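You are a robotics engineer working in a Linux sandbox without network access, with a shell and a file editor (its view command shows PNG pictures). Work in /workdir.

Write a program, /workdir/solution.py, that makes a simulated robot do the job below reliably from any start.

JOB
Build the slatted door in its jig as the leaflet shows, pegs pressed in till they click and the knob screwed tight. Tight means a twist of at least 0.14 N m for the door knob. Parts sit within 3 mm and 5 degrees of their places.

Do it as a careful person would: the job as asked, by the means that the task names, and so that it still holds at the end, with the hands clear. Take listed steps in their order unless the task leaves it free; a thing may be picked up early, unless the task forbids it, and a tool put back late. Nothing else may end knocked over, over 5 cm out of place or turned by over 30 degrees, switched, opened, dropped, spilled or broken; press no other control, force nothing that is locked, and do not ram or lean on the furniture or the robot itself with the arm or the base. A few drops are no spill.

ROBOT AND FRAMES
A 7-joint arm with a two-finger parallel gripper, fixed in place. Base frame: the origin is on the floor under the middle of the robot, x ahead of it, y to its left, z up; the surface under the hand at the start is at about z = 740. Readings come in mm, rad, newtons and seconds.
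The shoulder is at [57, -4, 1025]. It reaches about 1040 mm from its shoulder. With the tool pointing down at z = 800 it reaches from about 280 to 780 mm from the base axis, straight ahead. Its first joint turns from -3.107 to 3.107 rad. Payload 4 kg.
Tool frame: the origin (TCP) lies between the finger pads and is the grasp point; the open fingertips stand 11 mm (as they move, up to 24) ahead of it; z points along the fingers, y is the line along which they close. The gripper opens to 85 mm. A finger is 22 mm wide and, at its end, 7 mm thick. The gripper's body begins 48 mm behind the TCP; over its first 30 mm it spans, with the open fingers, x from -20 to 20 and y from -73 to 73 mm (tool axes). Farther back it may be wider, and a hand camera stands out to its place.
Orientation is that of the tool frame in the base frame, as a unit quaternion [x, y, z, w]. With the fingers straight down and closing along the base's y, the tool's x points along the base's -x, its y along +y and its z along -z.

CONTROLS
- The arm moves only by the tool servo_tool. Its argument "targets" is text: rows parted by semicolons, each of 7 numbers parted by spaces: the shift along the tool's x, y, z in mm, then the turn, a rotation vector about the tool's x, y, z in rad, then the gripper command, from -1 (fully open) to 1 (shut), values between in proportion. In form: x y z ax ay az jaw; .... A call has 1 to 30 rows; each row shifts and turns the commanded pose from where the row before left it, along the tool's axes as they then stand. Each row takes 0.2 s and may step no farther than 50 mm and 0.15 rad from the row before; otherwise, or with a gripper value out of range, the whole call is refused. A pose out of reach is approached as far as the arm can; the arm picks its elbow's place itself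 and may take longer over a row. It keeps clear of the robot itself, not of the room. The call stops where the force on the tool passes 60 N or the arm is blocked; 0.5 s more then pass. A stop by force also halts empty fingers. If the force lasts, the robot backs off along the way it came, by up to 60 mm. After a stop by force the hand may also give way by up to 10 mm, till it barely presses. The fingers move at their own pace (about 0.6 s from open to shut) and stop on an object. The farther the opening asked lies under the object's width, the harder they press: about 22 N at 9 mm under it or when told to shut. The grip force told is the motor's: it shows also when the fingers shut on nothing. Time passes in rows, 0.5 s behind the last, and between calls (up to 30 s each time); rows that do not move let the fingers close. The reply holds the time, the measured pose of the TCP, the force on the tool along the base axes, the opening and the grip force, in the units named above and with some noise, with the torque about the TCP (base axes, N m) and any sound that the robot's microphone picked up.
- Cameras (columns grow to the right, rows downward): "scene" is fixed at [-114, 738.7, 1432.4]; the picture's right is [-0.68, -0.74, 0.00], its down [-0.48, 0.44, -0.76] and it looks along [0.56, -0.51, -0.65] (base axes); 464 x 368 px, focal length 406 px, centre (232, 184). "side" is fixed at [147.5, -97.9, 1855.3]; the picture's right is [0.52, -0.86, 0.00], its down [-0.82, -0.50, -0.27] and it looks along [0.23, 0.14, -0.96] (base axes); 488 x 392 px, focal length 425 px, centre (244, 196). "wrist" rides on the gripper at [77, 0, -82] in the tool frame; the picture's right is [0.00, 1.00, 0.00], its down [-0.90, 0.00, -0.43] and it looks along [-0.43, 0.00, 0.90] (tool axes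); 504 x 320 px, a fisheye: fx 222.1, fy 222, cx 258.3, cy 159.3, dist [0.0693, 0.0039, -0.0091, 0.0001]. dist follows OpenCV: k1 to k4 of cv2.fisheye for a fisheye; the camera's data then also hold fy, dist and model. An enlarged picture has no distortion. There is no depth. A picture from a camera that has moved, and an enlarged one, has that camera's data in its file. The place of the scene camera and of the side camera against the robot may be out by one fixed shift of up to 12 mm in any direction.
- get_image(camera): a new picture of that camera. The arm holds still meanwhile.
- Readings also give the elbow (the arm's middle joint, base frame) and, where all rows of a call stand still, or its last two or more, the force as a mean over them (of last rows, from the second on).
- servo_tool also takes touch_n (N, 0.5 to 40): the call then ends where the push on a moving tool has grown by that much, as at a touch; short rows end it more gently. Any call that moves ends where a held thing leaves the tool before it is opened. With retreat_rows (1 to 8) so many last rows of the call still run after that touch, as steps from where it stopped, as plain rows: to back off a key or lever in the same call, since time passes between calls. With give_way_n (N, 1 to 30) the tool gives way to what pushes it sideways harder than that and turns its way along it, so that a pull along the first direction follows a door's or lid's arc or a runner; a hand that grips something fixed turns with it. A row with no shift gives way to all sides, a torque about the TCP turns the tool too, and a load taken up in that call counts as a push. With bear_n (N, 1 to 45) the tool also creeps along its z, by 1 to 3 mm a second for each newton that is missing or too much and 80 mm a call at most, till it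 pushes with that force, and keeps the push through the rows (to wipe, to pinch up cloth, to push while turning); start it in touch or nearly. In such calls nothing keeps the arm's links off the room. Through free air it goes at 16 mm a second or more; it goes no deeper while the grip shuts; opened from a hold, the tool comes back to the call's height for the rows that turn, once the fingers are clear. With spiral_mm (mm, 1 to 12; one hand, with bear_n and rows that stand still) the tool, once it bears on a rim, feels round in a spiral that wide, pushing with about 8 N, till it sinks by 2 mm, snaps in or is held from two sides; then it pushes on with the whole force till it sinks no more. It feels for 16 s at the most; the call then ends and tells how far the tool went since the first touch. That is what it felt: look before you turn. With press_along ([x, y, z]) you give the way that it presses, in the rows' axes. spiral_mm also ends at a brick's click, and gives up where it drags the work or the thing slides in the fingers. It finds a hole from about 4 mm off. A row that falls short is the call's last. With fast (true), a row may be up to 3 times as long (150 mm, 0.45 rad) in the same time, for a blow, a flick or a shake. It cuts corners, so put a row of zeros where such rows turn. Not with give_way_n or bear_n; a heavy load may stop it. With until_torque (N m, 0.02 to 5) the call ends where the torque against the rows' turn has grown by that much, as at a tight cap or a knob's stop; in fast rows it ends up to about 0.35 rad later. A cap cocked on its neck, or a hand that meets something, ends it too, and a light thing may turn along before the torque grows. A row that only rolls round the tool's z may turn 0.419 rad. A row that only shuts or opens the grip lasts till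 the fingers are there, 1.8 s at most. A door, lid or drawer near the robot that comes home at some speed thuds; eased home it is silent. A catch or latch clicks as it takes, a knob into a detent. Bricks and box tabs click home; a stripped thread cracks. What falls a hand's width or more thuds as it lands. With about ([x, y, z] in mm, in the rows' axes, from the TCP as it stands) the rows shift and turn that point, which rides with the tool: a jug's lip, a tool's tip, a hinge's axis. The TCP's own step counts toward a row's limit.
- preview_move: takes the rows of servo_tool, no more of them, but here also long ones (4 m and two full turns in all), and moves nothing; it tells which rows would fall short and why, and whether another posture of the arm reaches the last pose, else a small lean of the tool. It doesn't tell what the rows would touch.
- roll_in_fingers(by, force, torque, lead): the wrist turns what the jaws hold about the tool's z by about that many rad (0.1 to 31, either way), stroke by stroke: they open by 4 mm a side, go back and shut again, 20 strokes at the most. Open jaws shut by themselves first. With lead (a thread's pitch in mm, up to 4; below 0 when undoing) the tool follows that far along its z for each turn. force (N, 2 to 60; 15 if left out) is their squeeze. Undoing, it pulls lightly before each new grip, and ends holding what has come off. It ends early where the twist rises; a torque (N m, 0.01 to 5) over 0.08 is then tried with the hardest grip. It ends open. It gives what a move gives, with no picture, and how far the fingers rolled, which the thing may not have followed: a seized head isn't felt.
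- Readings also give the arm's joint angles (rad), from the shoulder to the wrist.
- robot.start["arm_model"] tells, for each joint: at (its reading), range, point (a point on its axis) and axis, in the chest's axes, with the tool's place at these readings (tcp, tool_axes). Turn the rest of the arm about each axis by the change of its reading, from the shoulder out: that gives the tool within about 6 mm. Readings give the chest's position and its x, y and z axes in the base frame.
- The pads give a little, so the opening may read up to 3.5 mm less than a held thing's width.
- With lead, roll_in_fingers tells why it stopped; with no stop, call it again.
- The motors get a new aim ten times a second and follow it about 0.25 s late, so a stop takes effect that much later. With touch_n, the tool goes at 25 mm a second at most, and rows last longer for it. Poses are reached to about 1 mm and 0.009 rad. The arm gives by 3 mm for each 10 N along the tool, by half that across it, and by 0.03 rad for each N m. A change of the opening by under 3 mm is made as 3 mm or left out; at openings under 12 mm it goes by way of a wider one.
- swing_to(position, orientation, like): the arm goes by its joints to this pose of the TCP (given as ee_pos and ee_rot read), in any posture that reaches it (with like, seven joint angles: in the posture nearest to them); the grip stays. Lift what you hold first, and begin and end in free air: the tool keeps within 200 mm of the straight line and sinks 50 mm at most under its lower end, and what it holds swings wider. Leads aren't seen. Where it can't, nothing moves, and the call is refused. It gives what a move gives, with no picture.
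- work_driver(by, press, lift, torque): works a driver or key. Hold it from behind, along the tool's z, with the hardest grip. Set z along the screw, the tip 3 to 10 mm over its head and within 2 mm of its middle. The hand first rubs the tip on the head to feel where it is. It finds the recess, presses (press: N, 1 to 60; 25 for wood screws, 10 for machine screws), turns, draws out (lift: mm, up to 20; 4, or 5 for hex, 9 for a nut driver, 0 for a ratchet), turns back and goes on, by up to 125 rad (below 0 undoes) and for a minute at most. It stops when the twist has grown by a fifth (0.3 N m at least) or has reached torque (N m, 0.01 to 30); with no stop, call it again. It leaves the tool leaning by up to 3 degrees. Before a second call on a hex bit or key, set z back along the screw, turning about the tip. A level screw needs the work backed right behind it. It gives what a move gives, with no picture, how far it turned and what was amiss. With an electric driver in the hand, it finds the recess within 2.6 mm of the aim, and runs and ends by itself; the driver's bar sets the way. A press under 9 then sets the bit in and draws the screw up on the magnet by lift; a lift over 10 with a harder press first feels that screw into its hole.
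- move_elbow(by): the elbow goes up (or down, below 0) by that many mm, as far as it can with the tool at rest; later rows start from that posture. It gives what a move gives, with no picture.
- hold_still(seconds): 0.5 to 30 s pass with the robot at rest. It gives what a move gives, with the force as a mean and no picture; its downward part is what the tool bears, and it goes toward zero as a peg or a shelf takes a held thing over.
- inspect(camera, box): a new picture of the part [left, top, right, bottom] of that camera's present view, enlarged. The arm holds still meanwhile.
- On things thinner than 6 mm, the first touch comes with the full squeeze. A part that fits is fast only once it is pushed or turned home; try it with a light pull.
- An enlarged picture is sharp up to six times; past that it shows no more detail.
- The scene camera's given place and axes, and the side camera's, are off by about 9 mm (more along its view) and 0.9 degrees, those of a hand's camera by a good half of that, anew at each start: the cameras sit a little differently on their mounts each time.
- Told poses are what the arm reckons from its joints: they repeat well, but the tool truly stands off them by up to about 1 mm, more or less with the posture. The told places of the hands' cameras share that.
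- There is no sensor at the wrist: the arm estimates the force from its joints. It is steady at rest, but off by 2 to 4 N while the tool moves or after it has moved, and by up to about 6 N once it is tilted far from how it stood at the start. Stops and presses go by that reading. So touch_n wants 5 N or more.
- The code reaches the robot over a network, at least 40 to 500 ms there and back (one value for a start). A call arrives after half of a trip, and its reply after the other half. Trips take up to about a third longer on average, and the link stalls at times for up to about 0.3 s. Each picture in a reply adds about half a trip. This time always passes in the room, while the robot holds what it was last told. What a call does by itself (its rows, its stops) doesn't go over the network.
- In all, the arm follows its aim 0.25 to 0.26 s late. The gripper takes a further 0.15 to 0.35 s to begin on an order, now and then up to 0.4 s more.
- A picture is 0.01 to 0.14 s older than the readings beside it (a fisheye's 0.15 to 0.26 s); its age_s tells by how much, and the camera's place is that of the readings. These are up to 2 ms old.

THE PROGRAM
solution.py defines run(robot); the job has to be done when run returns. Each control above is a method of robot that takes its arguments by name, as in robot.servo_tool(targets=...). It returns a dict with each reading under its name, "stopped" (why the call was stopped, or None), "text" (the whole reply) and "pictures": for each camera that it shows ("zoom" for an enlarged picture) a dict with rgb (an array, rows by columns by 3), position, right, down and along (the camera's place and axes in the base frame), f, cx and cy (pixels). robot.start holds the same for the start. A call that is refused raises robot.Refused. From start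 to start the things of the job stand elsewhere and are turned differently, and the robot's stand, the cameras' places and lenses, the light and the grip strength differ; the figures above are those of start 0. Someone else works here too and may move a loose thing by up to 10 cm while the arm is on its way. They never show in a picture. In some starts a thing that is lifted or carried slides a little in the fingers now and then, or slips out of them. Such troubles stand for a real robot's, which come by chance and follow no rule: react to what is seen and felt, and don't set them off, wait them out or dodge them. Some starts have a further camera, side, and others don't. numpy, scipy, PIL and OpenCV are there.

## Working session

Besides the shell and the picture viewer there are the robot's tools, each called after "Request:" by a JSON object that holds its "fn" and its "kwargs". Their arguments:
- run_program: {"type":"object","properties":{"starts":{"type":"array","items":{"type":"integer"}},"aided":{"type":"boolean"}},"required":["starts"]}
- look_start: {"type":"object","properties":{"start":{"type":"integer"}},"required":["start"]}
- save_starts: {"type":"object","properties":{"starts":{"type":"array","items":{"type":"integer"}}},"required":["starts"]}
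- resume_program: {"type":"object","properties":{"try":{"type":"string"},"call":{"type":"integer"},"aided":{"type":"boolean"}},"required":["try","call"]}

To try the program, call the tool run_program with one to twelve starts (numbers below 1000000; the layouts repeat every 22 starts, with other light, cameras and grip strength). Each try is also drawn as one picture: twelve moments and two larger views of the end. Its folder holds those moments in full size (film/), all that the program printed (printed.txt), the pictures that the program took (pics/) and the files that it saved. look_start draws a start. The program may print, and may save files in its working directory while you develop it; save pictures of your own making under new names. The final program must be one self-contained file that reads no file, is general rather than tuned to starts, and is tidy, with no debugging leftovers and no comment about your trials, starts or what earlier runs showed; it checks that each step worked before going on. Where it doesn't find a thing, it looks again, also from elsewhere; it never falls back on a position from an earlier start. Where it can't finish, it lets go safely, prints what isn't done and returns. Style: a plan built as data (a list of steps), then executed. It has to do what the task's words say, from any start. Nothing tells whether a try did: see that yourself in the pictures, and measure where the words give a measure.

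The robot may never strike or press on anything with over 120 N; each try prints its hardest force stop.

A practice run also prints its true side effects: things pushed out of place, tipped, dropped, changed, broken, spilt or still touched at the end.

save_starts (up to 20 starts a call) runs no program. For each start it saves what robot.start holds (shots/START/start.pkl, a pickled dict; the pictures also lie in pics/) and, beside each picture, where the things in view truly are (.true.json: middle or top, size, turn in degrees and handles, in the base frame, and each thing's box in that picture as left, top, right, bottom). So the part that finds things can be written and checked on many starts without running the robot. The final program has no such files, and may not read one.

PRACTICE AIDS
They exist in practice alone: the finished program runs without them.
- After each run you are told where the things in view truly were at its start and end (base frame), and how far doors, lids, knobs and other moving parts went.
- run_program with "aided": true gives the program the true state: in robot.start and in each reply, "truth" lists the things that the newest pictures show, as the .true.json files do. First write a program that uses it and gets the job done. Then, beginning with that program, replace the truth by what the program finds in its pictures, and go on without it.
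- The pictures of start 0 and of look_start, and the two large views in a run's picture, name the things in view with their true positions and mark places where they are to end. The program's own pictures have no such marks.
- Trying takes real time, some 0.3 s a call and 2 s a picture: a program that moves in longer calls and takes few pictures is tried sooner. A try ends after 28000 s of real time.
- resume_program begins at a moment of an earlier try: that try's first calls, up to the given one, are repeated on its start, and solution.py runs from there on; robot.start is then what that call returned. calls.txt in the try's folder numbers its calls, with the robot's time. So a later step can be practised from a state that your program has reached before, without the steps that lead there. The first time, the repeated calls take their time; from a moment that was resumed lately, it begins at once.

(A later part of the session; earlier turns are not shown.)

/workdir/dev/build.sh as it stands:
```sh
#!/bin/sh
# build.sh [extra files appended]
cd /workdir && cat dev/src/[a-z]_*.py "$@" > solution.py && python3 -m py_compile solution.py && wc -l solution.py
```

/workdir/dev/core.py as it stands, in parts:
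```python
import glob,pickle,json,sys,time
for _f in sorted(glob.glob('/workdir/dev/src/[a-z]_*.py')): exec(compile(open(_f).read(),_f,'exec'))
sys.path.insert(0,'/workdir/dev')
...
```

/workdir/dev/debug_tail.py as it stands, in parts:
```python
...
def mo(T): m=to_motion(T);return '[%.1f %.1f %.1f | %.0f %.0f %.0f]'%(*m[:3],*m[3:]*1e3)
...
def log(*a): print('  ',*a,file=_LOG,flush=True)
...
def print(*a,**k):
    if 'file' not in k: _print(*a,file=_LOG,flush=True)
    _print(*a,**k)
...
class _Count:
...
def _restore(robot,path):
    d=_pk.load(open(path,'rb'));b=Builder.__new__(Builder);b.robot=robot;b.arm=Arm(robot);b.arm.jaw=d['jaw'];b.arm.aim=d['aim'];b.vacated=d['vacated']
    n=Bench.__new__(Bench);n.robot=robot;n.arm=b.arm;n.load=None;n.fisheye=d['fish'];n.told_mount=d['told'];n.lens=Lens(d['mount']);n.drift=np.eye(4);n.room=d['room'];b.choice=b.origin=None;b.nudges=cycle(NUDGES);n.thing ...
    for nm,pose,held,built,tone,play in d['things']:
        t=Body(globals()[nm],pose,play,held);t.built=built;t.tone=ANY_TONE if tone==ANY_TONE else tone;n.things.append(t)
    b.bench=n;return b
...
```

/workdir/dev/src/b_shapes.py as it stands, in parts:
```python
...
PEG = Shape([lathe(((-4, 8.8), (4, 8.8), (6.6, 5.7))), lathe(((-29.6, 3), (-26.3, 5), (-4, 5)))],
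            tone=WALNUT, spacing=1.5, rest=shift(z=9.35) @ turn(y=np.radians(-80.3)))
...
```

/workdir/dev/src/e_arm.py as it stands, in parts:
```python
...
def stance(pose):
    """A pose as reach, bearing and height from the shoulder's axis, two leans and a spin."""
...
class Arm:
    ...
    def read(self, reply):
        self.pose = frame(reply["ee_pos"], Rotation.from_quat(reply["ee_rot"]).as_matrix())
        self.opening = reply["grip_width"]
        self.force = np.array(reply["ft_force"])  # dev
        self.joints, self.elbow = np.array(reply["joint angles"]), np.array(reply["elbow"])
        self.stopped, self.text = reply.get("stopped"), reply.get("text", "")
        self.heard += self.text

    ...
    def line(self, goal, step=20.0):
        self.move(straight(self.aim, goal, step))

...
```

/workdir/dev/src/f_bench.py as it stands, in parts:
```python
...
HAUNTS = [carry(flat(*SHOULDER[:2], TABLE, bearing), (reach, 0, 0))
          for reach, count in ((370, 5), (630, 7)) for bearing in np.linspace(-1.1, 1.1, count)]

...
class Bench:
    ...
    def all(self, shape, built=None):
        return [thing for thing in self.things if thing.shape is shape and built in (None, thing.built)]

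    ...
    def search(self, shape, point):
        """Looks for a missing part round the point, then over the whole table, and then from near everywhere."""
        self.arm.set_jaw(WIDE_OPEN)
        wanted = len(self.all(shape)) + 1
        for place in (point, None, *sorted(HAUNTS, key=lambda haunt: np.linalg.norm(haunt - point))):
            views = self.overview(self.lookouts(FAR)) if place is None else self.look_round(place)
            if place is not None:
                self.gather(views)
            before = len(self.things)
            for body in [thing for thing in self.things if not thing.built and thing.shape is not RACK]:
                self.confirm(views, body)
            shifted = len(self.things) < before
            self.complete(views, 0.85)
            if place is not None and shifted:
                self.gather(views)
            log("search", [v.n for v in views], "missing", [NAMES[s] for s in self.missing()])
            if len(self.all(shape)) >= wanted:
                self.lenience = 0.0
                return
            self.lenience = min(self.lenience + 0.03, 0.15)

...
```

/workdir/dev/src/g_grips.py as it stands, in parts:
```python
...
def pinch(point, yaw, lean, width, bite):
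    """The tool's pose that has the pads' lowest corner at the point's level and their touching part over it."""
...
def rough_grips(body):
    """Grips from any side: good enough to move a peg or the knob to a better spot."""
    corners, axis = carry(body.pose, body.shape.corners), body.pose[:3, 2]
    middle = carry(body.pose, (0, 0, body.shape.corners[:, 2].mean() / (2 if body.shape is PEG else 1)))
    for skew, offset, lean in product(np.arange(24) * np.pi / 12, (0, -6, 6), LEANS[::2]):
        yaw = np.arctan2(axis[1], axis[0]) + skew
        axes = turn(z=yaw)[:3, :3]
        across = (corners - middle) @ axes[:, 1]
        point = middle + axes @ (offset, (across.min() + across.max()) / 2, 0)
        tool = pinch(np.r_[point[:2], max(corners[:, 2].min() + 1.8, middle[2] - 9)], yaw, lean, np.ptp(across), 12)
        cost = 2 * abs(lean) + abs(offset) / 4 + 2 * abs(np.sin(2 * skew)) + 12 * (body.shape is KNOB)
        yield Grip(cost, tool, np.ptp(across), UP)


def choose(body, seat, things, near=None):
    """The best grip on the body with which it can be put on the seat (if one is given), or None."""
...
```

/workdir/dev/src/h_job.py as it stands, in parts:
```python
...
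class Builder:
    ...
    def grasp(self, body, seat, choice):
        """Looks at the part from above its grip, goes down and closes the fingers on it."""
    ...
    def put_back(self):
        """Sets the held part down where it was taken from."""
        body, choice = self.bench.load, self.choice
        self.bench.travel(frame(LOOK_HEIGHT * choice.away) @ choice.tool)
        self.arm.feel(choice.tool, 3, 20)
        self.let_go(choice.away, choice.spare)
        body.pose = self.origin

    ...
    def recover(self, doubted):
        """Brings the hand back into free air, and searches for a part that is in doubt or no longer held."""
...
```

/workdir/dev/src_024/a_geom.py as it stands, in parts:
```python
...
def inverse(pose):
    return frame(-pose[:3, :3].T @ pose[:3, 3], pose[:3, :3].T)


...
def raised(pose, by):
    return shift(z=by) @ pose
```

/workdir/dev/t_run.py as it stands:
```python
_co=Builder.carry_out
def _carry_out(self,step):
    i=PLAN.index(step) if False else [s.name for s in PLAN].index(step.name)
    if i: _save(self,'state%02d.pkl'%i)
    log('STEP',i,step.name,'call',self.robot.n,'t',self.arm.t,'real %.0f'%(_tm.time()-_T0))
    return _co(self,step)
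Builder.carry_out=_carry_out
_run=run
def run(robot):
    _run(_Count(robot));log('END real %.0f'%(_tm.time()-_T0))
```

```bash
cd /workdir; python3 - <<'E'
def sub(f,a,b,n=1):
    p='/workdir/dev/src/'+f;s=open(p).read();assert s.count(a)==n,(f,a,s.count(a));open(p,'w').write(s.replace(a,b))
sub('g_grips.py','''        tool = pinch(np.r_[point[:2], max(corners[:, 2].min() + 1.8, middle[2] - 9)], yaw, lean, np.ptp(across), 12)
''','''        floor = corners[:, 2].min() + 1.8 - 2 * min(abs(lean), 0.7)  # the pads' corners are rounded off
        tool = pinch(np.r_[point[:2], max(floor, middle[2] - 9)], yaw, lean, np.ptp(across), 7)
''')
sub('f_bench.py','''         for reach, count in ((370, 5), (630, 7)) for bearing in np.linspace(-1.1, 1.1, count)]''','''         for reach, count in ((370, 7), (630, 11)) for bearing in np.linspace(-1.65, 1.65, count)]''')
sub('f_bench.py','''        for place in (point, None, *sorted(HAUNTS, key=lambda haunt: np.linalg.norm(haunt - point))):
''','''        haunts = [haunt for haunt in HAUNTS if (self.room[:, :2] @ haunt[:2] + self.room[:, 2] < 120).all()]
        for place in (point, None, *sorted(haunts, key=lambda haunt: np.linalg.norm(haunt - point))):
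''')
E
cat > dev/t_peg.py <<'E'
def run(robot):
    cv2.setNumThreads(1)
    robot=_Count(robot)
    b=_restore(robot,'/workdir/runs/027_start44/state08.pkl');arm=b.arm;bench=b.bench;bench.lenience=0.0
    g=arm.grip
    def grip(o):
        log('before close',arm.force,mo(inverse(arm.aim)@arm.pose));g(o)
    arm.grip=grip
    for i in range(8):
        body=bench.all(PEG,built=False)[0]
        try:
            b.grasp(body,None,choose(body,None,bench.standing))
            arm.line(raised(arm.aim,55),12);print(i,'held',arm.opening,b.choice.width,stance(b.choice.tool))
            b.put_back()
        except Trouble as t:
            print(i,t);b.recover(t.doubted)
E
dev/build.sh dev/debug_tail.py dev/t_peg.py; grep "STEP 8" runs/027_start44/log.txt; sed -n 191,195p runs/027_start44/calls.txt
```

```text
1952 solution.py
   STEP 8 press in peg 4 call 193 t 496.8 real 754
191 488.2 s inspect
192 494.8 s servo_tool
193 496.8 s servo_tool
194 500.6 s servo_tool
195 505.8 s servo_tool
```

Request:
{"fn": "resume_program", "kwargs": {"try": "027_start44", "call": 193}}

```text
start 44: the program ran to its end; ended at 679 s after 81 calls; force stops 0; side effects: none; picture: runs/028_start44/film.png
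truly, at the start (base frame, mm): knob stile middle [430.0, 265.0, 761.0], turned -3.0 degrees; hinge stile middle [410.0, 340.0, 760.0], turned -2.0 degrees; narrow door rail middle [359.0, 413.0, 755.0], turned -91.0 degrees; wide door rail middle [374.0, 535.0, 755.0], turned -118.0 degrees; door slat middle [630.0, -135.0, 762.0], turned -92.0 degrees; door slat middle [630.0, -170.0, 762.0], turned -92.0 degrees; door slat middle [631.0, -205.0, 762.0], turned -89.0 degrees; door slat middle [632.0, -240.0, 762.0], turned -89.0 degrees; door slat middle [632.0, -275.0, 762.0], turned -89.0 degrees; door slat middle [633.0, -310.0, 762.0], turned -89.0 degrees; door slat middle [633.0, -345.0, 762.0], turned -90.0 degrees; cover strip middle [335.0, -232.0, 745.0], turned -86.0 degrees; cover strip middle [407.0, -256.0, 745.0], turned -84.0 degrees; walnut peg middle [706.0, 504.0, 747.0], turned 60.0 degrees; walnut peg middle [683.0, 550.0, 747.0], turned -8.0 degrees; walnut peg middle [648.0, 373.0, 747.0], turned -135.0 degrees
truly, at the end (base frame, mm): knob stile middle [346.0, 46.0, 773.0], turned -90.0 degrees; hinge stile middle [523.0, 46.0, 772.0], turned -90.0 degrees; narrow door rail middle [433.0, 166.0, 767.0], turned 90.0 degrees; wide door rail middle [433.0, -70.0, 767.0], turned -90.0 degrees; door slat middle [630.0, -135.0, 762.0], turned -92.0 degrees; door slat middle [630.0, -170.0, 762.0], turned -92.0 degrees; door slat middle [631.0, -205.0, 762.0], turned -89.0 degrees; door slat middle [632.0, -240.0, 762.0], turned -89.0 degrees; door slat middle [632.0, -275.0, 762.0], turned -89.0 degrees; door slat middle [633.0, -310.0, 762.0], turned -89.0 degrees; door slat middle [633.0, -345.0, 762.0], turned -90.0 degrees; cover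 strip middle [335.0, -232.0, 745.0], turned -86.0 degrees; cover strip middle [407.0, -256.0, 745.0], turned -84.0 degrees; walnut peg middle [346.0, 167.0, 774.0], turned 12.0 degrees; walnut peg middle [689.0, 548.0, 747.0], turned -5.0 degrees; walnut peg middle [520.0, -70.0, 774.0], turned 93.0 degrees
0 held 37.2 37.147599175986734 [824.95   0.73 766.41  -0.09  -0.63   2.99]
1 held 37.2 37.14705533100148 [825.43   0.72 766.66  -0.09  -0.63   3.  ]
2 held 37.2 37.14642808125758 [826.06   0.72 766.94  -0.08  -0.63   3.01]
3 held 37.2 37.14579890894099 [825.58   0.72 767.18  -0.08  -0.64   3.02]
4 held 37.2 37.145154330325596 [826.     0.72 767.39  -0.08  -0.64   3.02]
5 held 37.2 37.144619357917975 [826.3    0.72 767.59  -0.07  -0.64   3.03]
6 held 37.2 37.14396334729967 [826.94   0.72 767.83  -0.07  -0.64   3.04]
7 held 37.2 37.14339881656396 [827.04   0.72 767.92  -0.06  -0.64   3.05]
```

```bash
cd /workdir; sed -i 's/n.awaited={};n.phantoms=\[\]/n.awaited={};n.phantoms=[];n.lenience=0.0/' dev/debug_tail.py; dev/build.sh dev/debug_tail.py dev/t_run.py
```

```text
1946 solution.py
```

Request:
{"fn": "run_program", "kwargs": {"starts": [52,53,54,55,56,57,58,59,60,61,62,63]}}

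```text
start 52: the program ran to its end; ended at 1112 s after 453 calls; force stops 0; side effects: none; picture: runs/029_start52/film.png
truly, at the start (base frame, mm): knob stile middle [611.0, 215.0, 760.0], turned -1.0 degrees; hinge stile middle [470.0, 292.0, 760.0], turned 0.0 degrees; narrow door rail middle [446.0, 380.0, 755.0], turned -90.0 degrees; wide door rail middle [412.0, 526.0, 755.0], turned 63.0 degrees; door slat middle [544.0, -225.0, 762.0], turned -158.0 degrees; door slat middle [549.0, -259.0, 762.0], turned -158.0 degrees; door slat middle [554.0, -294.0, 762.0], turned -157.0 degrees; door slat middle [560.0, -328.0, 762.0], turned -157.0 degrees; door slat middle [565.0, -363.0, 762.0], turned -157.0 degrees; door slat middle [570.0, -398.0, 762.0], turned -157.0 degrees; door slat middle [576.0, -432.0, 762.0], turned -157.0 degrees; cover strip middle [320.0, -208.0, 745.0], turned -89.0 degrees; cover strip middle [398.0, -318.0, 745.0], turned -107.0 degrees; walnut peg middle [699.0, 301.0, 747.0], turned 142.0 degrees; walnut peg middle [640.0, 321.0, 747.0], turned 170.0 degrees; walnut peg middle [625.0, 560.0, 747.0], turned 113.0 degrees
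truly, at the end (base frame, mm): knob stile middle [396.0, -5.0, 772.0], turned -90.0 degrees; hinge stile middle [573.0, -4.0, 771.0], turned -90.0 degrees; narrow door rail middle [483.0, 116.0, 767.0], turned 90.0 degrees; wide door rail middle [483.0, -121.0, 767.0], turned -90.0 degrees; door slat middle [483.0, 78.0, 769.0], turned 90.0 degrees; door slat middle [483.0, 52.0, 769.0], turned 90.0 degrees; door slat middle [483.0, 26.0, 769.0], turned 90.0 degrees; door slat middle [483.0, 0.0, 769.0], turned 90.0 degrees; door slat middle [484.0, -26.0, 769.0], turned 90.0 degrees; door slat middle [484.0, -52.0, 769.0], turned 90.0 degrees; door slat middle [484.0, -78.0, 769.0], turned 90.0 degrees; cover strip middle [560.0, 1.0, 787.0], turned 90.0 degrees; cover strip middle [406.0, 0.0, 787.0], turned -90.0 degrees; walnut peg middle [397.0, -121.0, 774.0], turned -80.0 degrees; walnut peg middle [396.0, 116.0, 774.0], turned -19.0 degrees; walnut peg middle [570.0, 117.0, 774.0], turned -101.0 degrees
The door is built.

start 53: the program ran to its end; ended at 1589 s after 571 calls; force stops 0; side effects: none; picture: runs/029_start53/film.png
truly, at the start (base frame, mm): knob stile middle [484.0, 282.0, 761.0], turned 0.0 degrees; hinge stile middle [463.0, 354.0, 760.0], turned 4.0 degrees; narrow door rail middle [413.0, 430.0, 755.0], turned -87.0 degrees; wide door rail middle [375.0, 573.0, 755.0], turned 139.0 degrees; door slat middle [555.0, -191.0, 762.0], turned -158.0 degrees; door slat middle [566.0, -225.0, 762.0], turned -158.0 degrees; door slat middle [576.0, -258.0, 762.0], turned -156.0 degrees; door slat middle [586.0, -292.0, 762.0], turned -156.0 degrees; door slat middle [597.0, -325.0, 762.0], turned -156.0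 degrees; door slat middle [607.0, -359.0, 762.0], turned -156.0 degrees; door slat middle [617.0, -392.0, 762.0], turned -156.0 degrees; cover strip middle [297.0, 5.0, 745.0], turned -83.0 degrees; cover strip middle [393.0, -286.0, 745.0], turned -83.0 degrees; walnut peg middle [619.0, 598.0, 747.0], turned 174.0 degrees; walnut peg middle [684.0, 292.0, 747.0], turned 39.0 degrees; walnut peg middle [495.0, 226.0, 747.0], turned -155.0 degrees
truly, at the end (base frame, mm): knob stile middle [396.0, 45.0, 772.0], turned -90.0 degrees; hinge stile middle [573.0, 45.0, 772.0], turned -90.0 degrees; narrow door rail middle [483.0, 166.0, 767.0], turned 90.0 degrees; wide door rail middle [483.0, -71.0, 767.0], turned 90.0 degrees; door slat middle [483.0, 128.0, 769.0], turned 90.0 degrees; door slat middle [483.0, 102.0, 769.0], turned 90.0 degrees; door slat middle [483.0, 76.0, 769.0], turned 90.0 degrees; door slat middle [483.0, 50.0, 769.0], turned 90.0 degrees; door slat middle [483.0, 24.0, 769.0], turned 90.0 degrees; door slat middle [483.0, -2.0, 769.0], turned 90.0 degrees; door slat middle [483.0, -28.0, 769.0], turned 90.0 degrees; cover strip middle [560.0, 50.0, 787.0], turned -90.0 degrees; cover strip middle [406.0, 50.0, 787.0], turned 90.0 degrees; walnut peg middle [396.0, -71.0, 774.0], turned -66.0 degrees; walnut peg middle [396.0, 166.0, 774.0], turned -11.0 degrees; walnut peg middle [570.0, 166.0, 774.0], turned 129.0 degrees
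lay the wide rail: the fingers met something
lay the wide rail: the arm stopped short (stopped in row 4: the held thing left the tool; the commanded pose is now the measured one)
solution.py:1406: RuntimeWarning: invalid value encountered in arccos
  return np.arccos(min(1.0, abs(pose[2, 1:3]).max() if shape is SLAT else abs(pose[2, 2]) if shape is STRIP else pose[2, 2]))
The door is built.

start 54: the program ran to its end; ended at 1130 s after 462 calls; force stops 0; side effects: none; picture: runs/029_start54/film.png
truly, at the start (base frame, mm): knob stile middle [477.0, 273.0, 761.0], turned -1.0 degrees; hinge stile middle [442.0, 357.0, 760.0], turned 0.0 degrees; narrow door rail middle [433.0, 422.0, 755.0], turned -90.0 degrees; wide door rail middle [433.0, 497.0, 755.0], turned -90.0 degrees; door slat middle [576.0, -173.0, 762.0], turned -180.0 degrees; door slat middle [572.0, -208.0, 762.0], turned -180.0 degrees; door slat middle [568.0, -243.0, 762.0], turned -180.0 degrees; door slat middle [564.0, -277.0, 762.0], turned -180.0 degrees; door slat middle [561.0, -312.0, 762.0], turned -180.0 degrees; door slat middle [557.0, -347.0, 762.0], turned -180.0 degrees; door slat middle [553.0, -382.0, 762.0], turned -180.0 degrees; cover strip middle [338.0, -267.0, 745.0], turned -65.0 degrees; cover strip middle [441.0, -274.0, 745.0], turned -91.0 degrees; walnut peg middle [705.0, 317.0, 747.0], turned -112.0 degrees; walnut peg middle [470.0, 567.0, 747.0], turned -142.0 degrees; walnut peg middle [402.0, 216.0, 747.0], turned 36.0 degrees
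truly, at the end (base frame, mm): knob stile middle [396.0, 46.0, 772.0], turned -90.0 degrees; hinge stile middle [573.0, 45.0, 772.0], turned -90.0 degrees; narrow door rail middle [483.0, 166.0, 767.0], turned -90.0 degrees; wide door rail middle [483.0, -71.0, 767.0], turned 90.0 degrees; door slat middle [483.0, 128.0, 769.0], turned 90.0 degrees; door slat middle [483.0, 102.0, 769.0], turned 90.0 degrees; door slat middle [483.0, 76.0, 769.0], turned 90.0 degrees; door slat middle [483.0, 50.0, 769.0], turned 90.0 degrees; door slat middle [483.0, 24.0, 769.0], turned 90.0 degrees; door slat middle [483.0, -2.0, 769.0], turned 90.0 degrees; door slat middle [483.0, -28.0, 769.0], turned 90.0 degrees; cover strip middle [560.0, 50.0, 787.0], turned 90.0 degrees; cover strip middle [406.0, 51.0, 787.0], turned 90.0 degrees; walnut peg middle [570.0, -71.0, 774.0], turned -75.0 degrees; walnut peg middle [570.0, 166.0, 774.0], turned -92.0 degrees; walnut peg middle [396.0, 167.0, 774.0], turned 110.0 degrees
The door is built.

start 55: the program ran to its end; ended at 1057 s after 429 calls; force stops 0; side effects: none; picture: runs/029_start55/film.png
truly, at the start (base frame, mm): knob stile middle [534.0, 228.0, 761.0], turned 0.0 degrees; hinge stile middle [531.0, 300.0, 760.0], turned 2.0 degrees; narrow door rail middle [476.0, 375.0, 755.0], turned -91.0 degrees; wide door rail middle [484.0, 445.0, 755.0], turned -93.0 degrees; door slat middle [703.0, -247.0, 762.0], turned 0.0 degrees; door slat middle [695.0, -281.0, 762.0], turned 0.0 degrees; door slat middle [687.0, -315.0, 762.0], turned 0.0 degrees; door slat middle [679.0, -349.0, 762.0], turned 0.0 degrees; door slat middle [671.0, -383.0, 762.0], turned 0.0 degrees; door slat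 middle [663.0, -417.0, 762.0], turned 0.0 degrees; door slat middle [655.0, -451.0, 762.0], turned 0.0 degrees; cover strip middle [502.0, -340.0, 745.0], turned -78.0 degrees; cover strip middle [413.0, -359.0, 745.0], turned -80.0 degrees; walnut peg middle [663.0, 509.0, 747.0], turned -61.0 degrees; walnut peg middle [603.0, 175.0, 747.0], turned 153.0 degrees; walnut peg middle [747.0, 420.0, 747.0], turned -133.0 degrees
truly, at the end (base frame, mm): knob stile middle [446.0, -5.0, 772.0], turned -90.0 degrees; hinge stile middle [623.0, -4.0, 772.0], turned -90.0 degrees; narrow door rail middle [533.0, 116.0, 767.0], turned 90.0 degrees; wide door rail middle [533.0, -121.0, 767.0], turned -90.0 degrees; door slat middle [533.0, 78.0, 769.0], turned 90.0 degrees; door slat middle [533.0, 52.0, 769.0], turned 90.0 degrees; door slat middle [533.0, 26.0, 769.0], turned 90.0 degrees; door slat middle [533.0, 0.0, 769.0], turned 90.0 degrees; door slat middle [533.0, -26.0, 769.0], turned 90.0 degrees; door slat middle [533.0, -52.0, 769.0], turned 90.0 degrees; door slat middle [533.0, -78.0, 769.0], turned 90.0 degrees; cover strip middle [456.0, 0.0, 787.0], turned -90.0 degrees; cover strip middle [610.0, 0.0, 787.0], turned -90.0 degrees; walnut peg middle [620.0, -121.0, 774.0], turned -71.0 degrees; walnut peg middle [446.0, 116.0, 774.0], turned -116.0 degrees; walnut peg middle [446.0, -121.0, 774.0], turned -13.0 degrees
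The door is built.

start 56: the program ran to its end; ended at 1005 s after 412 calls; force stops 0; side effects: none; picture: runs/029_start56/film.png
truly, at the start (base frame, mm): knob stile middle [472.0, 267.0, 760.0], turned 1.0 degrees; hinge stile middle [475.0, 343.0, 760.0], turned -2.0 degrees; narrow door rail middle [408.0, 422.0, 755.0], turned -90.0 degrees; wide door rail middle [414.0, 561.0, 755.0], turned -50.0 degrees; door slat middle [575.0, -175.0, 762.0], turned -158.0 degrees; door slat middle [574.0, -210.0, 762.0], turned -158.0 degrees; door slat middle [573.0, -245.0, 762.0], turned -157.0 degrees; door slat middle [572.0, -280.0, 762.0], turned -157.0 degrees; door slat middle [571.0, -315.0, 762.0], turned -157.0 degrees; door slat middle [570.0, -350.0, 762.0], turned -157.0 degrees; door slat middle [569.0, -385.0, 762.0], turned -157.0 degrees; cover strip middle [309.0, -181.0, 745.0], turned 93.0 degrees; cover strip middle [435.0, -284.0, 745.0], turned -100.0 degrees; walnut peg middle [720.0, 407.0, 747.0], turned 27.0 degrees; walnut peg middle [652.0, 301.0, 747.0], turned 124.0 degrees; walnut peg middle [777.0, 326.0, 747.0], turned 63.0 degrees
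truly, at the end (base frame, mm): knob stile middle [396.0, 45.0, 772.0], turned -90.0 degrees; hinge stile middle [573.0, 45.0, 772.0], turned -90.0 degrees; narrow door rail middle [483.0, 166.0, 767.0], turned 90.0 degrees; wide door rail middle [483.0, -71.0, 767.0], turned -90.0 degrees; door slat middle [483.0, 128.0, 769.0], turned 90.0 degrees; door slat middle [483.0, 102.0, 769.0], turned 90.0 degrees; door slat middle [483.0, 76.0, 769.0], turned 90.0 degrees; door slat middle [483.0, 50.0, 769.0], turned 90.0 degrees; door slat middle [483.0, 24.0, 769.0], turned 90.0 degrees; door slat middle [483.0, -2.0, 769.0], turned 90.0 degrees; door slat middle [483.0, -28.0, 769.0], turned 90.0 degrees; cover strip middle [560.0, 50.0, 787.0], turned 90.0 degrees; cover strip middle [406.0, 50.0, 787.0], turned 90.0 degrees; walnut peg middle [396.0, 166.0, 774.0], turned -11.0 degrees; walnut peg middle [396.0, -71.0, 774.0], turned -53.0 degrees; walnut peg middle [570.0, 166.0, 774.0], turned 160.0 degrees
The door is built.

start 57: the program ran to its end; ended at 1089 s after 448 calls; force stops 0; side effects: none; picture: runs/029_start57/film.png
truly, at the start (base frame, mm): knob stile middle [497.0, 183.0, 761.0], turned 2.0 degrees; hinge stile middle [482.0, 255.0, 760.0], turned 0.0 degrees; narrow door rail middle [410.0, 342.0, 755.0], turned -99.0 degrees; wide door rail middle [430.0, 436.0, 755.0], turned -82.0 degrees; door slat middle [549.0, -278.0, 762.0], turned -158.0 degrees; door slat middle [555.0, -312.0, 762.0], turned -158.0 degrees; door slat middle [562.0, -347.0, 762.0], turned -156.0 degrees; door slat middle [568.0, -381.0, 762.0], turned -156.0 degrees; door slat middle [574.0, -415.0, 762.0], turned -156.0 degrees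; door slat middle [580.0, -450.0, 762.0], turned -156.0 degrees; door slat middle [587.0, -484.0, 762.0], turned -157.0 degrees; cover strip middle [350.0, -473.0, 745.0], turned 97.0 degrees; cover strip middle [439.0, -528.0, 745.0], turned 93.0 degrees; walnut peg middle [719.0, 378.0, 747.0], turned -114.0 degrees; walnut peg middle [772.0, 229.0, 747.0], turned -27.0 degrees; walnut peg middle [745.0, 137.0, 747.0], turned 72.0 degrees
truly, at the end (base frame, mm): knob stile middle [396.0, -55.0, 772.0], turned -90.0 degrees; hinge stile middle [573.0, -55.0, 771.0], turned -90.0 degrees; narrow door rail middle [483.0, 66.0, 767.0], turned -90.0 degrees; wide door rail middle [483.0, -171.0, 767.0], turned 90.0 degrees; door slat middle [483.0, 28.0, 769.0], turned 90.0 degrees; door slat middle [484.0, 2.0, 769.0], turned 90.0 degrees; door slat middle [483.0, -24.0, 769.0], turned 90.0 degrees; door slat middle [483.0, -50.0, 769.0], turned 90.0 degrees; door slat middle [484.0, -76.0, 769.0], turned 90.0 degrees; door slat middle [483.0, -102.0, 769.0], turned 90.0 degrees; door slat middle [483.0, -128.0, 769.0], turned 90.0 degrees; cover strip middle [560.0, -50.0, 787.0], turned -90.0 degrees; cover strip middle [406.0, -50.0, 787.0], turned -90.0 degrees; walnut peg middle [396.0, -171.0, 774.0], turned -51.0 degrees; walnut peg middle [570.0, -171.0, 774.0], turned -80.0 degrees; walnut peg middle [570.0, 66.0, 774.0], turned 101.0 degrees
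The door is built.

start 58: the program ran to its end; ended at 1080 s after 421 calls; force stops 0; side effects: none; picture: runs/029_start58/film.png
truly, at the start (base frame, mm): knob stile middle [436.0, 225.0, 761.0], turned 1.0 degrees; hinge stile middle [425.0, 308.0, 760.0], turned 0.0 degrees; narrow door rail middle [374.0, 385.0, 755.0], turned -92.0 degrees; wide door rail middle [391.0, 542.0, 755.0], turned 83.0 degrees; door slat middle [536.0, -207.0, 762.0], turned -94.0 degrees; door slat middle [533.0, -242.0, 762.0], turned -94.0 degrees; door slat middle [531.0, -277.0, 762.0], turned -90.0 degrees; door slat middle [528.0, -312.0, 762.0], turned -90.0 degrees; door slat middle [525.0, -347.0, 762.0], turned -90.0 degrees; door slat middle [523.0, -382.0, 762.0], turned -90.0 degrees; door slat middle [520.0, -417.0, 762.0], turned -91.0 degrees; cover strip middle [366.0, -300.0, 745.0], turned 64.0 degrees; cover strip middle [377.0, -530.0, 745.0], turned -149.0 degrees; walnut peg middle [682.0, 323.0, 747.0], turned 48.0 degrees; walnut peg middle [759.0, 248.0, 747.0], turned -28.0 degrees; walnut peg middle [445.0, 472.0, 747.0], turned 16.0 degrees
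truly, at the end (base frame, mm): knob stile middle [346.0, -5.0, 772.0], turned -90.0 degrees; hinge stile middle [523.0, -4.0, 772.0], turned -90.0 degrees; narrow door rail middle [433.0, 116.0, 767.0], turned -90.0 degrees; wide door rail middle [433.0, -121.0, 767.0], turned 90.0 degrees; door slat middle [433.0, 78.0, 769.0], turned 90.0 degrees; door slat middle [433.0, 52.0, 769.0], turned 90.0 degrees; door slat middle [433.0, 26.0, 769.0], turned 90.0 degrees; door slat middle [433.0, 0.0, 769.0], turned 90.0 degrees; door slat middle [433.0, -26.0, 769.0], turned 90.0 degrees; door slat middle [433.0, -52.0, 769.0], turned 90.0 degrees; door slat middle [433.0, -78.0, 769.0], turned 90.0 degrees; cover strip middle [511.0, 1.0, 787.0], turned -90.0 degrees; cover strip middle [356.0, 0.0, 787.0], turned -90.0 degrees; walnut peg middle [520.0, -120.0, 774.0], turned 102.0 degrees; walnut peg middle [347.0, -121.0, 774.0], turned 72.0 degrees; walnut peg middle [520.0, 117.0, 774.0], turned -101.0 degrees
The door is built.

start 59: the program ran to its end; ended at 1195 s after 466 calls; force stops 0; side effects: none; picture: runs/029_start59/film.png
truly, at the start (base frame, mm): knob stile middle [456.0, 152.0, 761.0], turned 0.0 degrees; hinge stile middle [443.0, 226.0, 760.0], turned -1.0 degrees; narrow door rail middle [445.0, 307.0, 755.0], turned -90.0 degrees; wide door rail middle [395.0, 391.0, 755.0], turned -88.0 degrees; door slat middle [563.0, -313.0, 762.0], turned -158.0 degrees; door slat middle [564.0, -348.0, 762.0], turned -158.0 degrees; door slat middle [565.0, -383.0, 762.0], turned -157.0 degrees; door slat middle [566.0, -418.0, 762.0], turned -157.0 degrees; door slat middle [567.0, -453.0, 762.0], turned -157.0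 degrees; door slat middle [568.0, -488.0, 762.0], turned -157.0 degrees; door slat middle [569.0, -523.0, 762.0], turned -157.0 degrees; cover strip middle [439.0, -366.0, 745.0], turned 78.0 degrees; cover strip middle [363.0, -400.0, 745.0], turned -88.0 degrees; walnut peg middle [769.0, 431.0, 747.0], turned -15.0 degrees; walnut peg middle [770.0, 190.0, 747.0], turned -135.0 degrees; walnut peg middle [383.0, 498.0, 747.0], turned -94.0 degrees
truly, at the end (base frame, mm): knob stile middle [396.0, -55.0, 772.0], turned -90.0 degrees; hinge stile middle [573.0, -55.0, 771.0], turned -90.0 degrees; narrow door rail middle [483.0, 66.0, 767.0], turned -90.0 degrees; wide door rail middle [483.0, -171.0, 767.0], turned -90.0 degrees; door slat middle [483.0, 28.0, 769.0], turned 90.0 degrees; door slat middle [483.0, 2.0, 769.0], turned 90.0 degrees; door slat middle [483.0, -24.0, 769.0], turned 90.0 degrees; door slat middle [483.0, -50.0, 769.0], turned 90.0 degrees; door slat middle [483.0, -76.0, 769.0], turned 90.0 degrees; door slat middle [483.0, -102.0, 769.0], turned 90.0 degrees; door slat middle [483.0, -128.0, 769.0], turned 90.0 degrees; cover strip middle [406.0, -50.0, 787.0], turned 90.0 degrees; cover strip middle [560.0, -50.0, 787.0], turned -90.0 degrees; walnut peg middle [396.0, -171.0, 774.0], turned 62.0 degrees; walnut peg middle [570.0, -171.0, 774.0], turned -134.0 degrees; walnut peg middle [396.0, 66.0, 774.0], turned -12.0 degrees
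put in slat 7: the part did not go in as it was held
The door is built.

start 60: the program ran to its end; ended at 1049 s after 417 calls; force stops 0; side effects: none; picture: runs/029_start60/film.png
truly, at the start (base frame, mm): knob stile middle [194.0, 479.0, 761.0], turned 43.0 degrees; hinge stile middle [181.0, 583.0, 760.0], turned 45.0 degrees; narrow door rail middle [61.0, 572.0, 755.0], turned -39.0 degrees; wide door rail middle [-4.0, 686.0, 755.0], turned 106.0 degrees; door slat middle [585.0, 297.0, 762.0], turned -46.0 degrees; door slat middle [609.0, 272.0, 762.0], turned -46.0 degrees; door slat middle [634.0, 247.0, 762.0], turned -43.0 degrees; door slat middle [658.0, 222.0, 762.0], turned -43.0 degrees; door slat middle [683.0, 197.0, 762.0], turned -43.0 degrees; door slat middle [707.0, 171.0, 762.0], turned -94.0 degrees; door slat middle [731.0, 146.0, 762.0], turned -112.0 degrees; cover strip middle [495.0, 66.0, 745.0], turned -66.0 degrees; cover strip middle [566.0, 132.0, 745.0], turned -35.0 degrees; walnut peg middle [311.0, 610.0, 747.0], turned 140.0 degrees; walnut peg middle [373.0, 783.0, 747.0], turned 59.0 degrees; walnut peg middle [179.0, 865.0, 747.0], turned 132.0 degrees
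truly, at the end (base frame, mm): knob stile middle [319.0, 312.0, 772.0], turned -45.0 degrees; hinge stile middle [444.0, 437.0, 772.0], turned -45.0 degrees; narrow door rail middle [295.0, 459.0, 767.0], turned -45.0 degrees; wide door rail middle [462.0, 291.0, 767.0], turned 135.0 degrees; door slat middle [322.0, 432.0, 769.0], turned 135.0 degrees; door slat middle [340.0, 414.0, 769.0], turned 135.0 degrees; door slat middle [359.0, 395.0, 769.0], turned 135.0 degrees; door slat middle [377.0, 377.0, 769.0], turned 135.0 degrees; door slat middle [395.0, 358.0, 769.0], turned 135.0 degrees; door slat middle [414.0, 340.0, 769.0], turned 135.0 degrees; door slat middle [432.0, 322.0, 769.0], turned 135.0 degrees; cover strip middle [431.0, 431.0, 787.0], turned -45.0 degrees; cover strip middle [322.0, 323.0, 787.0], turned 135.0 degrees; walnut peg middle [524.0, 353.0, 774.0], turned -64.0 degrees; walnut peg middle [233.0, 398.0, 774.0], turned 5.0 degrees; walnut peg middle [356.0, 521.0, 774.0], turned -34.0 degrees
The door is built.

start 61: the program ran to its end; ended at 1202 s after 446 calls; force stops 0; side effects: none; picture: runs/029_start61/film.png
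truly, at the start (base frame, mm): knob stile middle [430.0, 163.0, 760.0], turned -4.0 degrees; hinge stile middle [449.0, 239.0, 760.0], turned 1.0 degrees; narrow door rail middle [418.0, 319.0, 755.0], turned -92.0 degrees; wide door rail middle [445.0, 386.0, 755.0], turned -88.0 degrees; door slat middle [461.0, -318.0, 762.0], turned -180.0 degrees; door slat middle [472.0, -352.0, 762.0], turned -180.0 degrees; door slat middle [483.0, -385.0, 762.0], turned 0.0 degrees; door slat middle [494.0, -418.0, 762.0], turned 0.0 degrees; door slat middle [505.0, -451.0, 762.0], turned 0.0 degrees; door slat middle [516.0, -484.0, 762.0], turned 0.0 degrees; door slat middle [527.0, -518.0, 762.0], turned 0.0 degrees; cover strip middle [378.0, -553.0, 745.0], turned 96.0 degrees; cover strip middle [326.0, -244.0, 745.0], turned -82.0 degrees; walnut peg middle [550.0, 477.0, 747.0], turned 108.0 degrees; walnut peg middle [618.0, 164.0, 747.0], turned -31.0 degrees; walnut peg middle [681.0, 223.0, 747.0], turned 167.0 degrees
truly, at the end (base frame, mm): knob stile middle [396.0, -55.0, 772.0], turned -90.0 degrees; hinge stile middle [573.0, -54.0, 772.0], turned -90.0 degrees; narrow door rail middle [483.0, 66.0, 767.0], turned 90.0 degrees; wide door rail middle [483.0, -171.0, 767.0], turned -90.0 degrees; door slat middle [483.0, 28.0, 769.0], turned 90.0 degrees; door slat middle [483.0, 2.0, 769.0], turned 90.0 degrees; door slat middle [483.0, -24.0, 769.0], turned 90.0 degrees; door slat middle [483.0, -50.0, 769.0], turned 90.0 degrees; door slat middle [483.0, -76.0, 769.0], turned 90.0 degrees; door slat middle [483.0, -102.0, 769.0], turned 90.0 degrees; door slat middle [483.0, -128.0, 769.0], turned 90.0 degrees; cover strip middle [406.0, -50.0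, 787.0], turned -90.0 degrees; cover strip middle [560.0, -49.0, 787.0], turned 90.0 degrees; walnut peg middle [570.0, 67.0, 774.0], turned -108.0 degrees; walnut peg middle [570.0, -170.0, 774.0], turned -103.0 degrees; walnut peg middle [396.0, 66.0, 774.0], turned -48.0 degrees
The door is built.

start 62: the program ran to its end; ended at 1085 s after 433 calls; force stops 0; side effects: none; picture: runs/029_start62/film.png
truly, at the start (base frame, mm): knob stile middle [412.0, 80.0, 760.0], turned 0.0 degrees; hinge stile middle [476.0, 192.0, 760.0], turned -1.0 degrees; narrow door rail middle [433.0, 272.0, 755.0], turned -90.0 degrees; wide door rail middle [451.0, 416.0, 755.0], turned -37.0 degrees; door slat middle [512.0, -315.0, 762.0], turned -107.0 degrees; door slat middle [509.0, -350.0, 762.0], turned -107.0 degrees; door slat middle [506.0, -385.0, 762.0], turned -94.0 degrees; door slat middle [503.0, -420.0, 762.0], turned -94.0 degrees; door slat middle [500.0, -454.0, 762.0], turned -141.0 degrees; door slat middle [497.0, -489.0, 762.0], turned -157.0 degrees; door slat middle [494.0, -524.0, 762.0], turned -157.0 degrees; cover strip middle [430.0, -629.0, 745.0], turned -148.0 degrees; cover strip middle [337.0, -373.0, 745.0], turned 102.0 degrees; walnut peg middle [700.0, 71.0, 747.0], turned 48.0 degrees; walnut peg middle [747.0, 140.0, 747.0], turned 142.0 degrees; walnut peg middle [637.0, -6.0, 747.0], turned -13.0 degrees
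truly, at the end (base frame, mm): knob stile middle [396.0, -105.0, 772.0], turned -90.0 degrees; hinge stile middle [573.0, -105.0, 772.0], turned -90.0 degrees; narrow door rail middle [483.0, 16.0, 767.0], turned -90.0 degrees; wide door rail middle [483.0, -221.0, 767.0], turned -90.0 degrees; door slat middle [483.0, -22.0, 769.0], turned 90.0 degrees; door slat middle [483.0, -48.0, 769.0], turned 90.0 degrees; door slat middle [483.0, -74.0, 769.0], turned 90.0 degrees; door slat middle [483.0, -100.0, 769.0], turned 90.0 degrees; door slat middle [483.0, -126.0, 769.0], turned 90.0 degrees; door slat middle [483.0, -152.0, 769.0], turned 90.0 degrees; door slat middle [483.0, -178.0, 769.0], turned 90.0 degrees; cover strip middle [406.0, -100.0, 787.0], turned 90.0 degrees; cover strip middle [560.0, -100.0, 787.0], turned -90.0 degrees; walnut peg middle [396.0, 16.0, 774.0], turned -11.0 degrees; walnut peg middle [396.0, -221.0, 774.0], turned 5.0 degrees; walnut peg middle [570.0, -221.0, 774.0], turned -157.0 degrees
The door is built.

start 63: the program ran to its end; ended at 1194 s after 462 calls; force stops 0; side effects: none; picture: runs/029_start63/film.png
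truly, at the start (base frame, mm): knob stile middle [469.0, -87.0, 761.0], turned -48.0 degrees; hinge stile middle [560.0, -59.0, 760.0], turned -45.0 degrees; narrow door rail middle [560.0, 49.0, 755.0], turned -135.0 degrees; wide door rail middle [622.0, 81.0, 755.0], turned -135.0 degrees; door slat middle [139.0, -400.0, 762.0], turned -142.0 degrees; door slat middle [127.0, -433.0, 762.0], turned -142.0 degrees; door slat middle [115.0, -466.0, 762.0], turned -142.0 degrees; door slat middle [104.0, -499.0, 762.0], turned -142.0 degrees; door slat middle [92.0, -532.0, 762.0], turned -142.0 degrees; door slat middle [80.0, -565.0, 762.0], turned -142.0 degrees; door slat middle [69.0, -598.0, 762.0], turned -142.0 degrees; cover strip middle [-91.0, -568.0, 745.0], turned -30.0 degrees; cover strip middle [229.0, -152.0, 745.0], turned -147.0 degrees; walnut peg middle [614.0, -205.0, 747.0], turned 77.0 degrees; walnut peg middle [738.0, 111.0, 747.0], turned 95.0 degrees; walnut peg middle [688.0, 128.0, 747.0], turned 98.0 degrees
truly, at the end (base frame, mm): knob stile middle [276.0, -213.0, 772.0], turned -135.0 degrees; hinge stile middle [401.0, -338.0, 772.0], turned -135.0 degrees; narrow door rail middle [424.0, -189.0, 767.0], turned -135.0 degrees; wide door rail middle [256.0, -357.0, 767.0], turned 45.0 degrees; door slat middle [397.0, -216.0, 769.0], turned 45.0 degrees; door slat middle [378.0, -234.0, 769.0], turned 45.0 degrees; door slat middle [359.0, -253.0, 769.0], turned 45.0 degrees; door slat middle [341.0, -271.0, 769.0], turned 45.0 degrees; door slat middle [323.0, -289.0, 769.0], turned 45.0 degrees; door slat middle [305.0, -308.0, 769.0], turned 45.0 degrees; door slat middle [286.0, -326.0, 769.0], turned 45.0 degrees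; cover strip middle [287.0, -217.0, 787.0], turned -135.0 degrees; cover strip middle [396.0, -325.0, 787.0], turned 45.0 degrees; walnut peg middle [317.0, -418.0, 774.0], turned -176.0 degrees; walnut peg middle [194.0, -295.0, 774.0], turned -61.0 degrees; walnut peg middle [362.0, -127.0, 774.0], turned -35.0 degrees
press in peg 4: the arm stopped short (stopped in row 5: the held thing left the tool; the commanded pose is now the measured one)
The door is built.
```

```bash
cd /workdir && ls && grep -n "arccos" dev/src/*.py && cat dev/final.sh dev/build.sh
```

```text
__pycache__
dev
pics
runs
shots
solution.py
start0
v
dev/src/e_arm.py:26:    elbow = np.arccos(np.clip((wrist @ wrist - UPPER_ARM ** 2 - FOREARM ** 2) / (2 * UPPER_ARM * FOREARM), -1, 1))
dev/src/e_arm.py:31:                     np.arccos(rest[2, 2].clip(-1, 1)), -np.arctan2(-rest[2, 1], rest[2, 0])])
dev/src/g_grips.py:93:        slant = np.arccos(np.clip(-tool[:3, 2] @ axis, -1, 1))
dev/src/g_grips.py:179:        return abs(np.arccos(pose[2, 2].clip(-1, 1)) - np.arccos(shape.rest[2, 2]))
dev/src/g_grips.py:180:    return np.arccos(min(1.0, abs(pose[2, 1:3]).max() if shape is SLAT else abs(pose[2, 2]) if shape is STRIP else pose[2, 2]))
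#!/bin/sh
cd /workdir && cat dev/src/[a-z]_*.py | grep -v '^ *log(' | grep -v '# dev$' > solution.py && python3 -m py_compile solution.py && python3 dev/lint.py solution.py; wc -l solution.py
#!/bin/sh
# build.sh [extra files appended]
cd /workdir && cat dev/src/[a-z]_*.py "$@" > solution.py && python3 -m py_compile solution.py && wc -l solution.py
```

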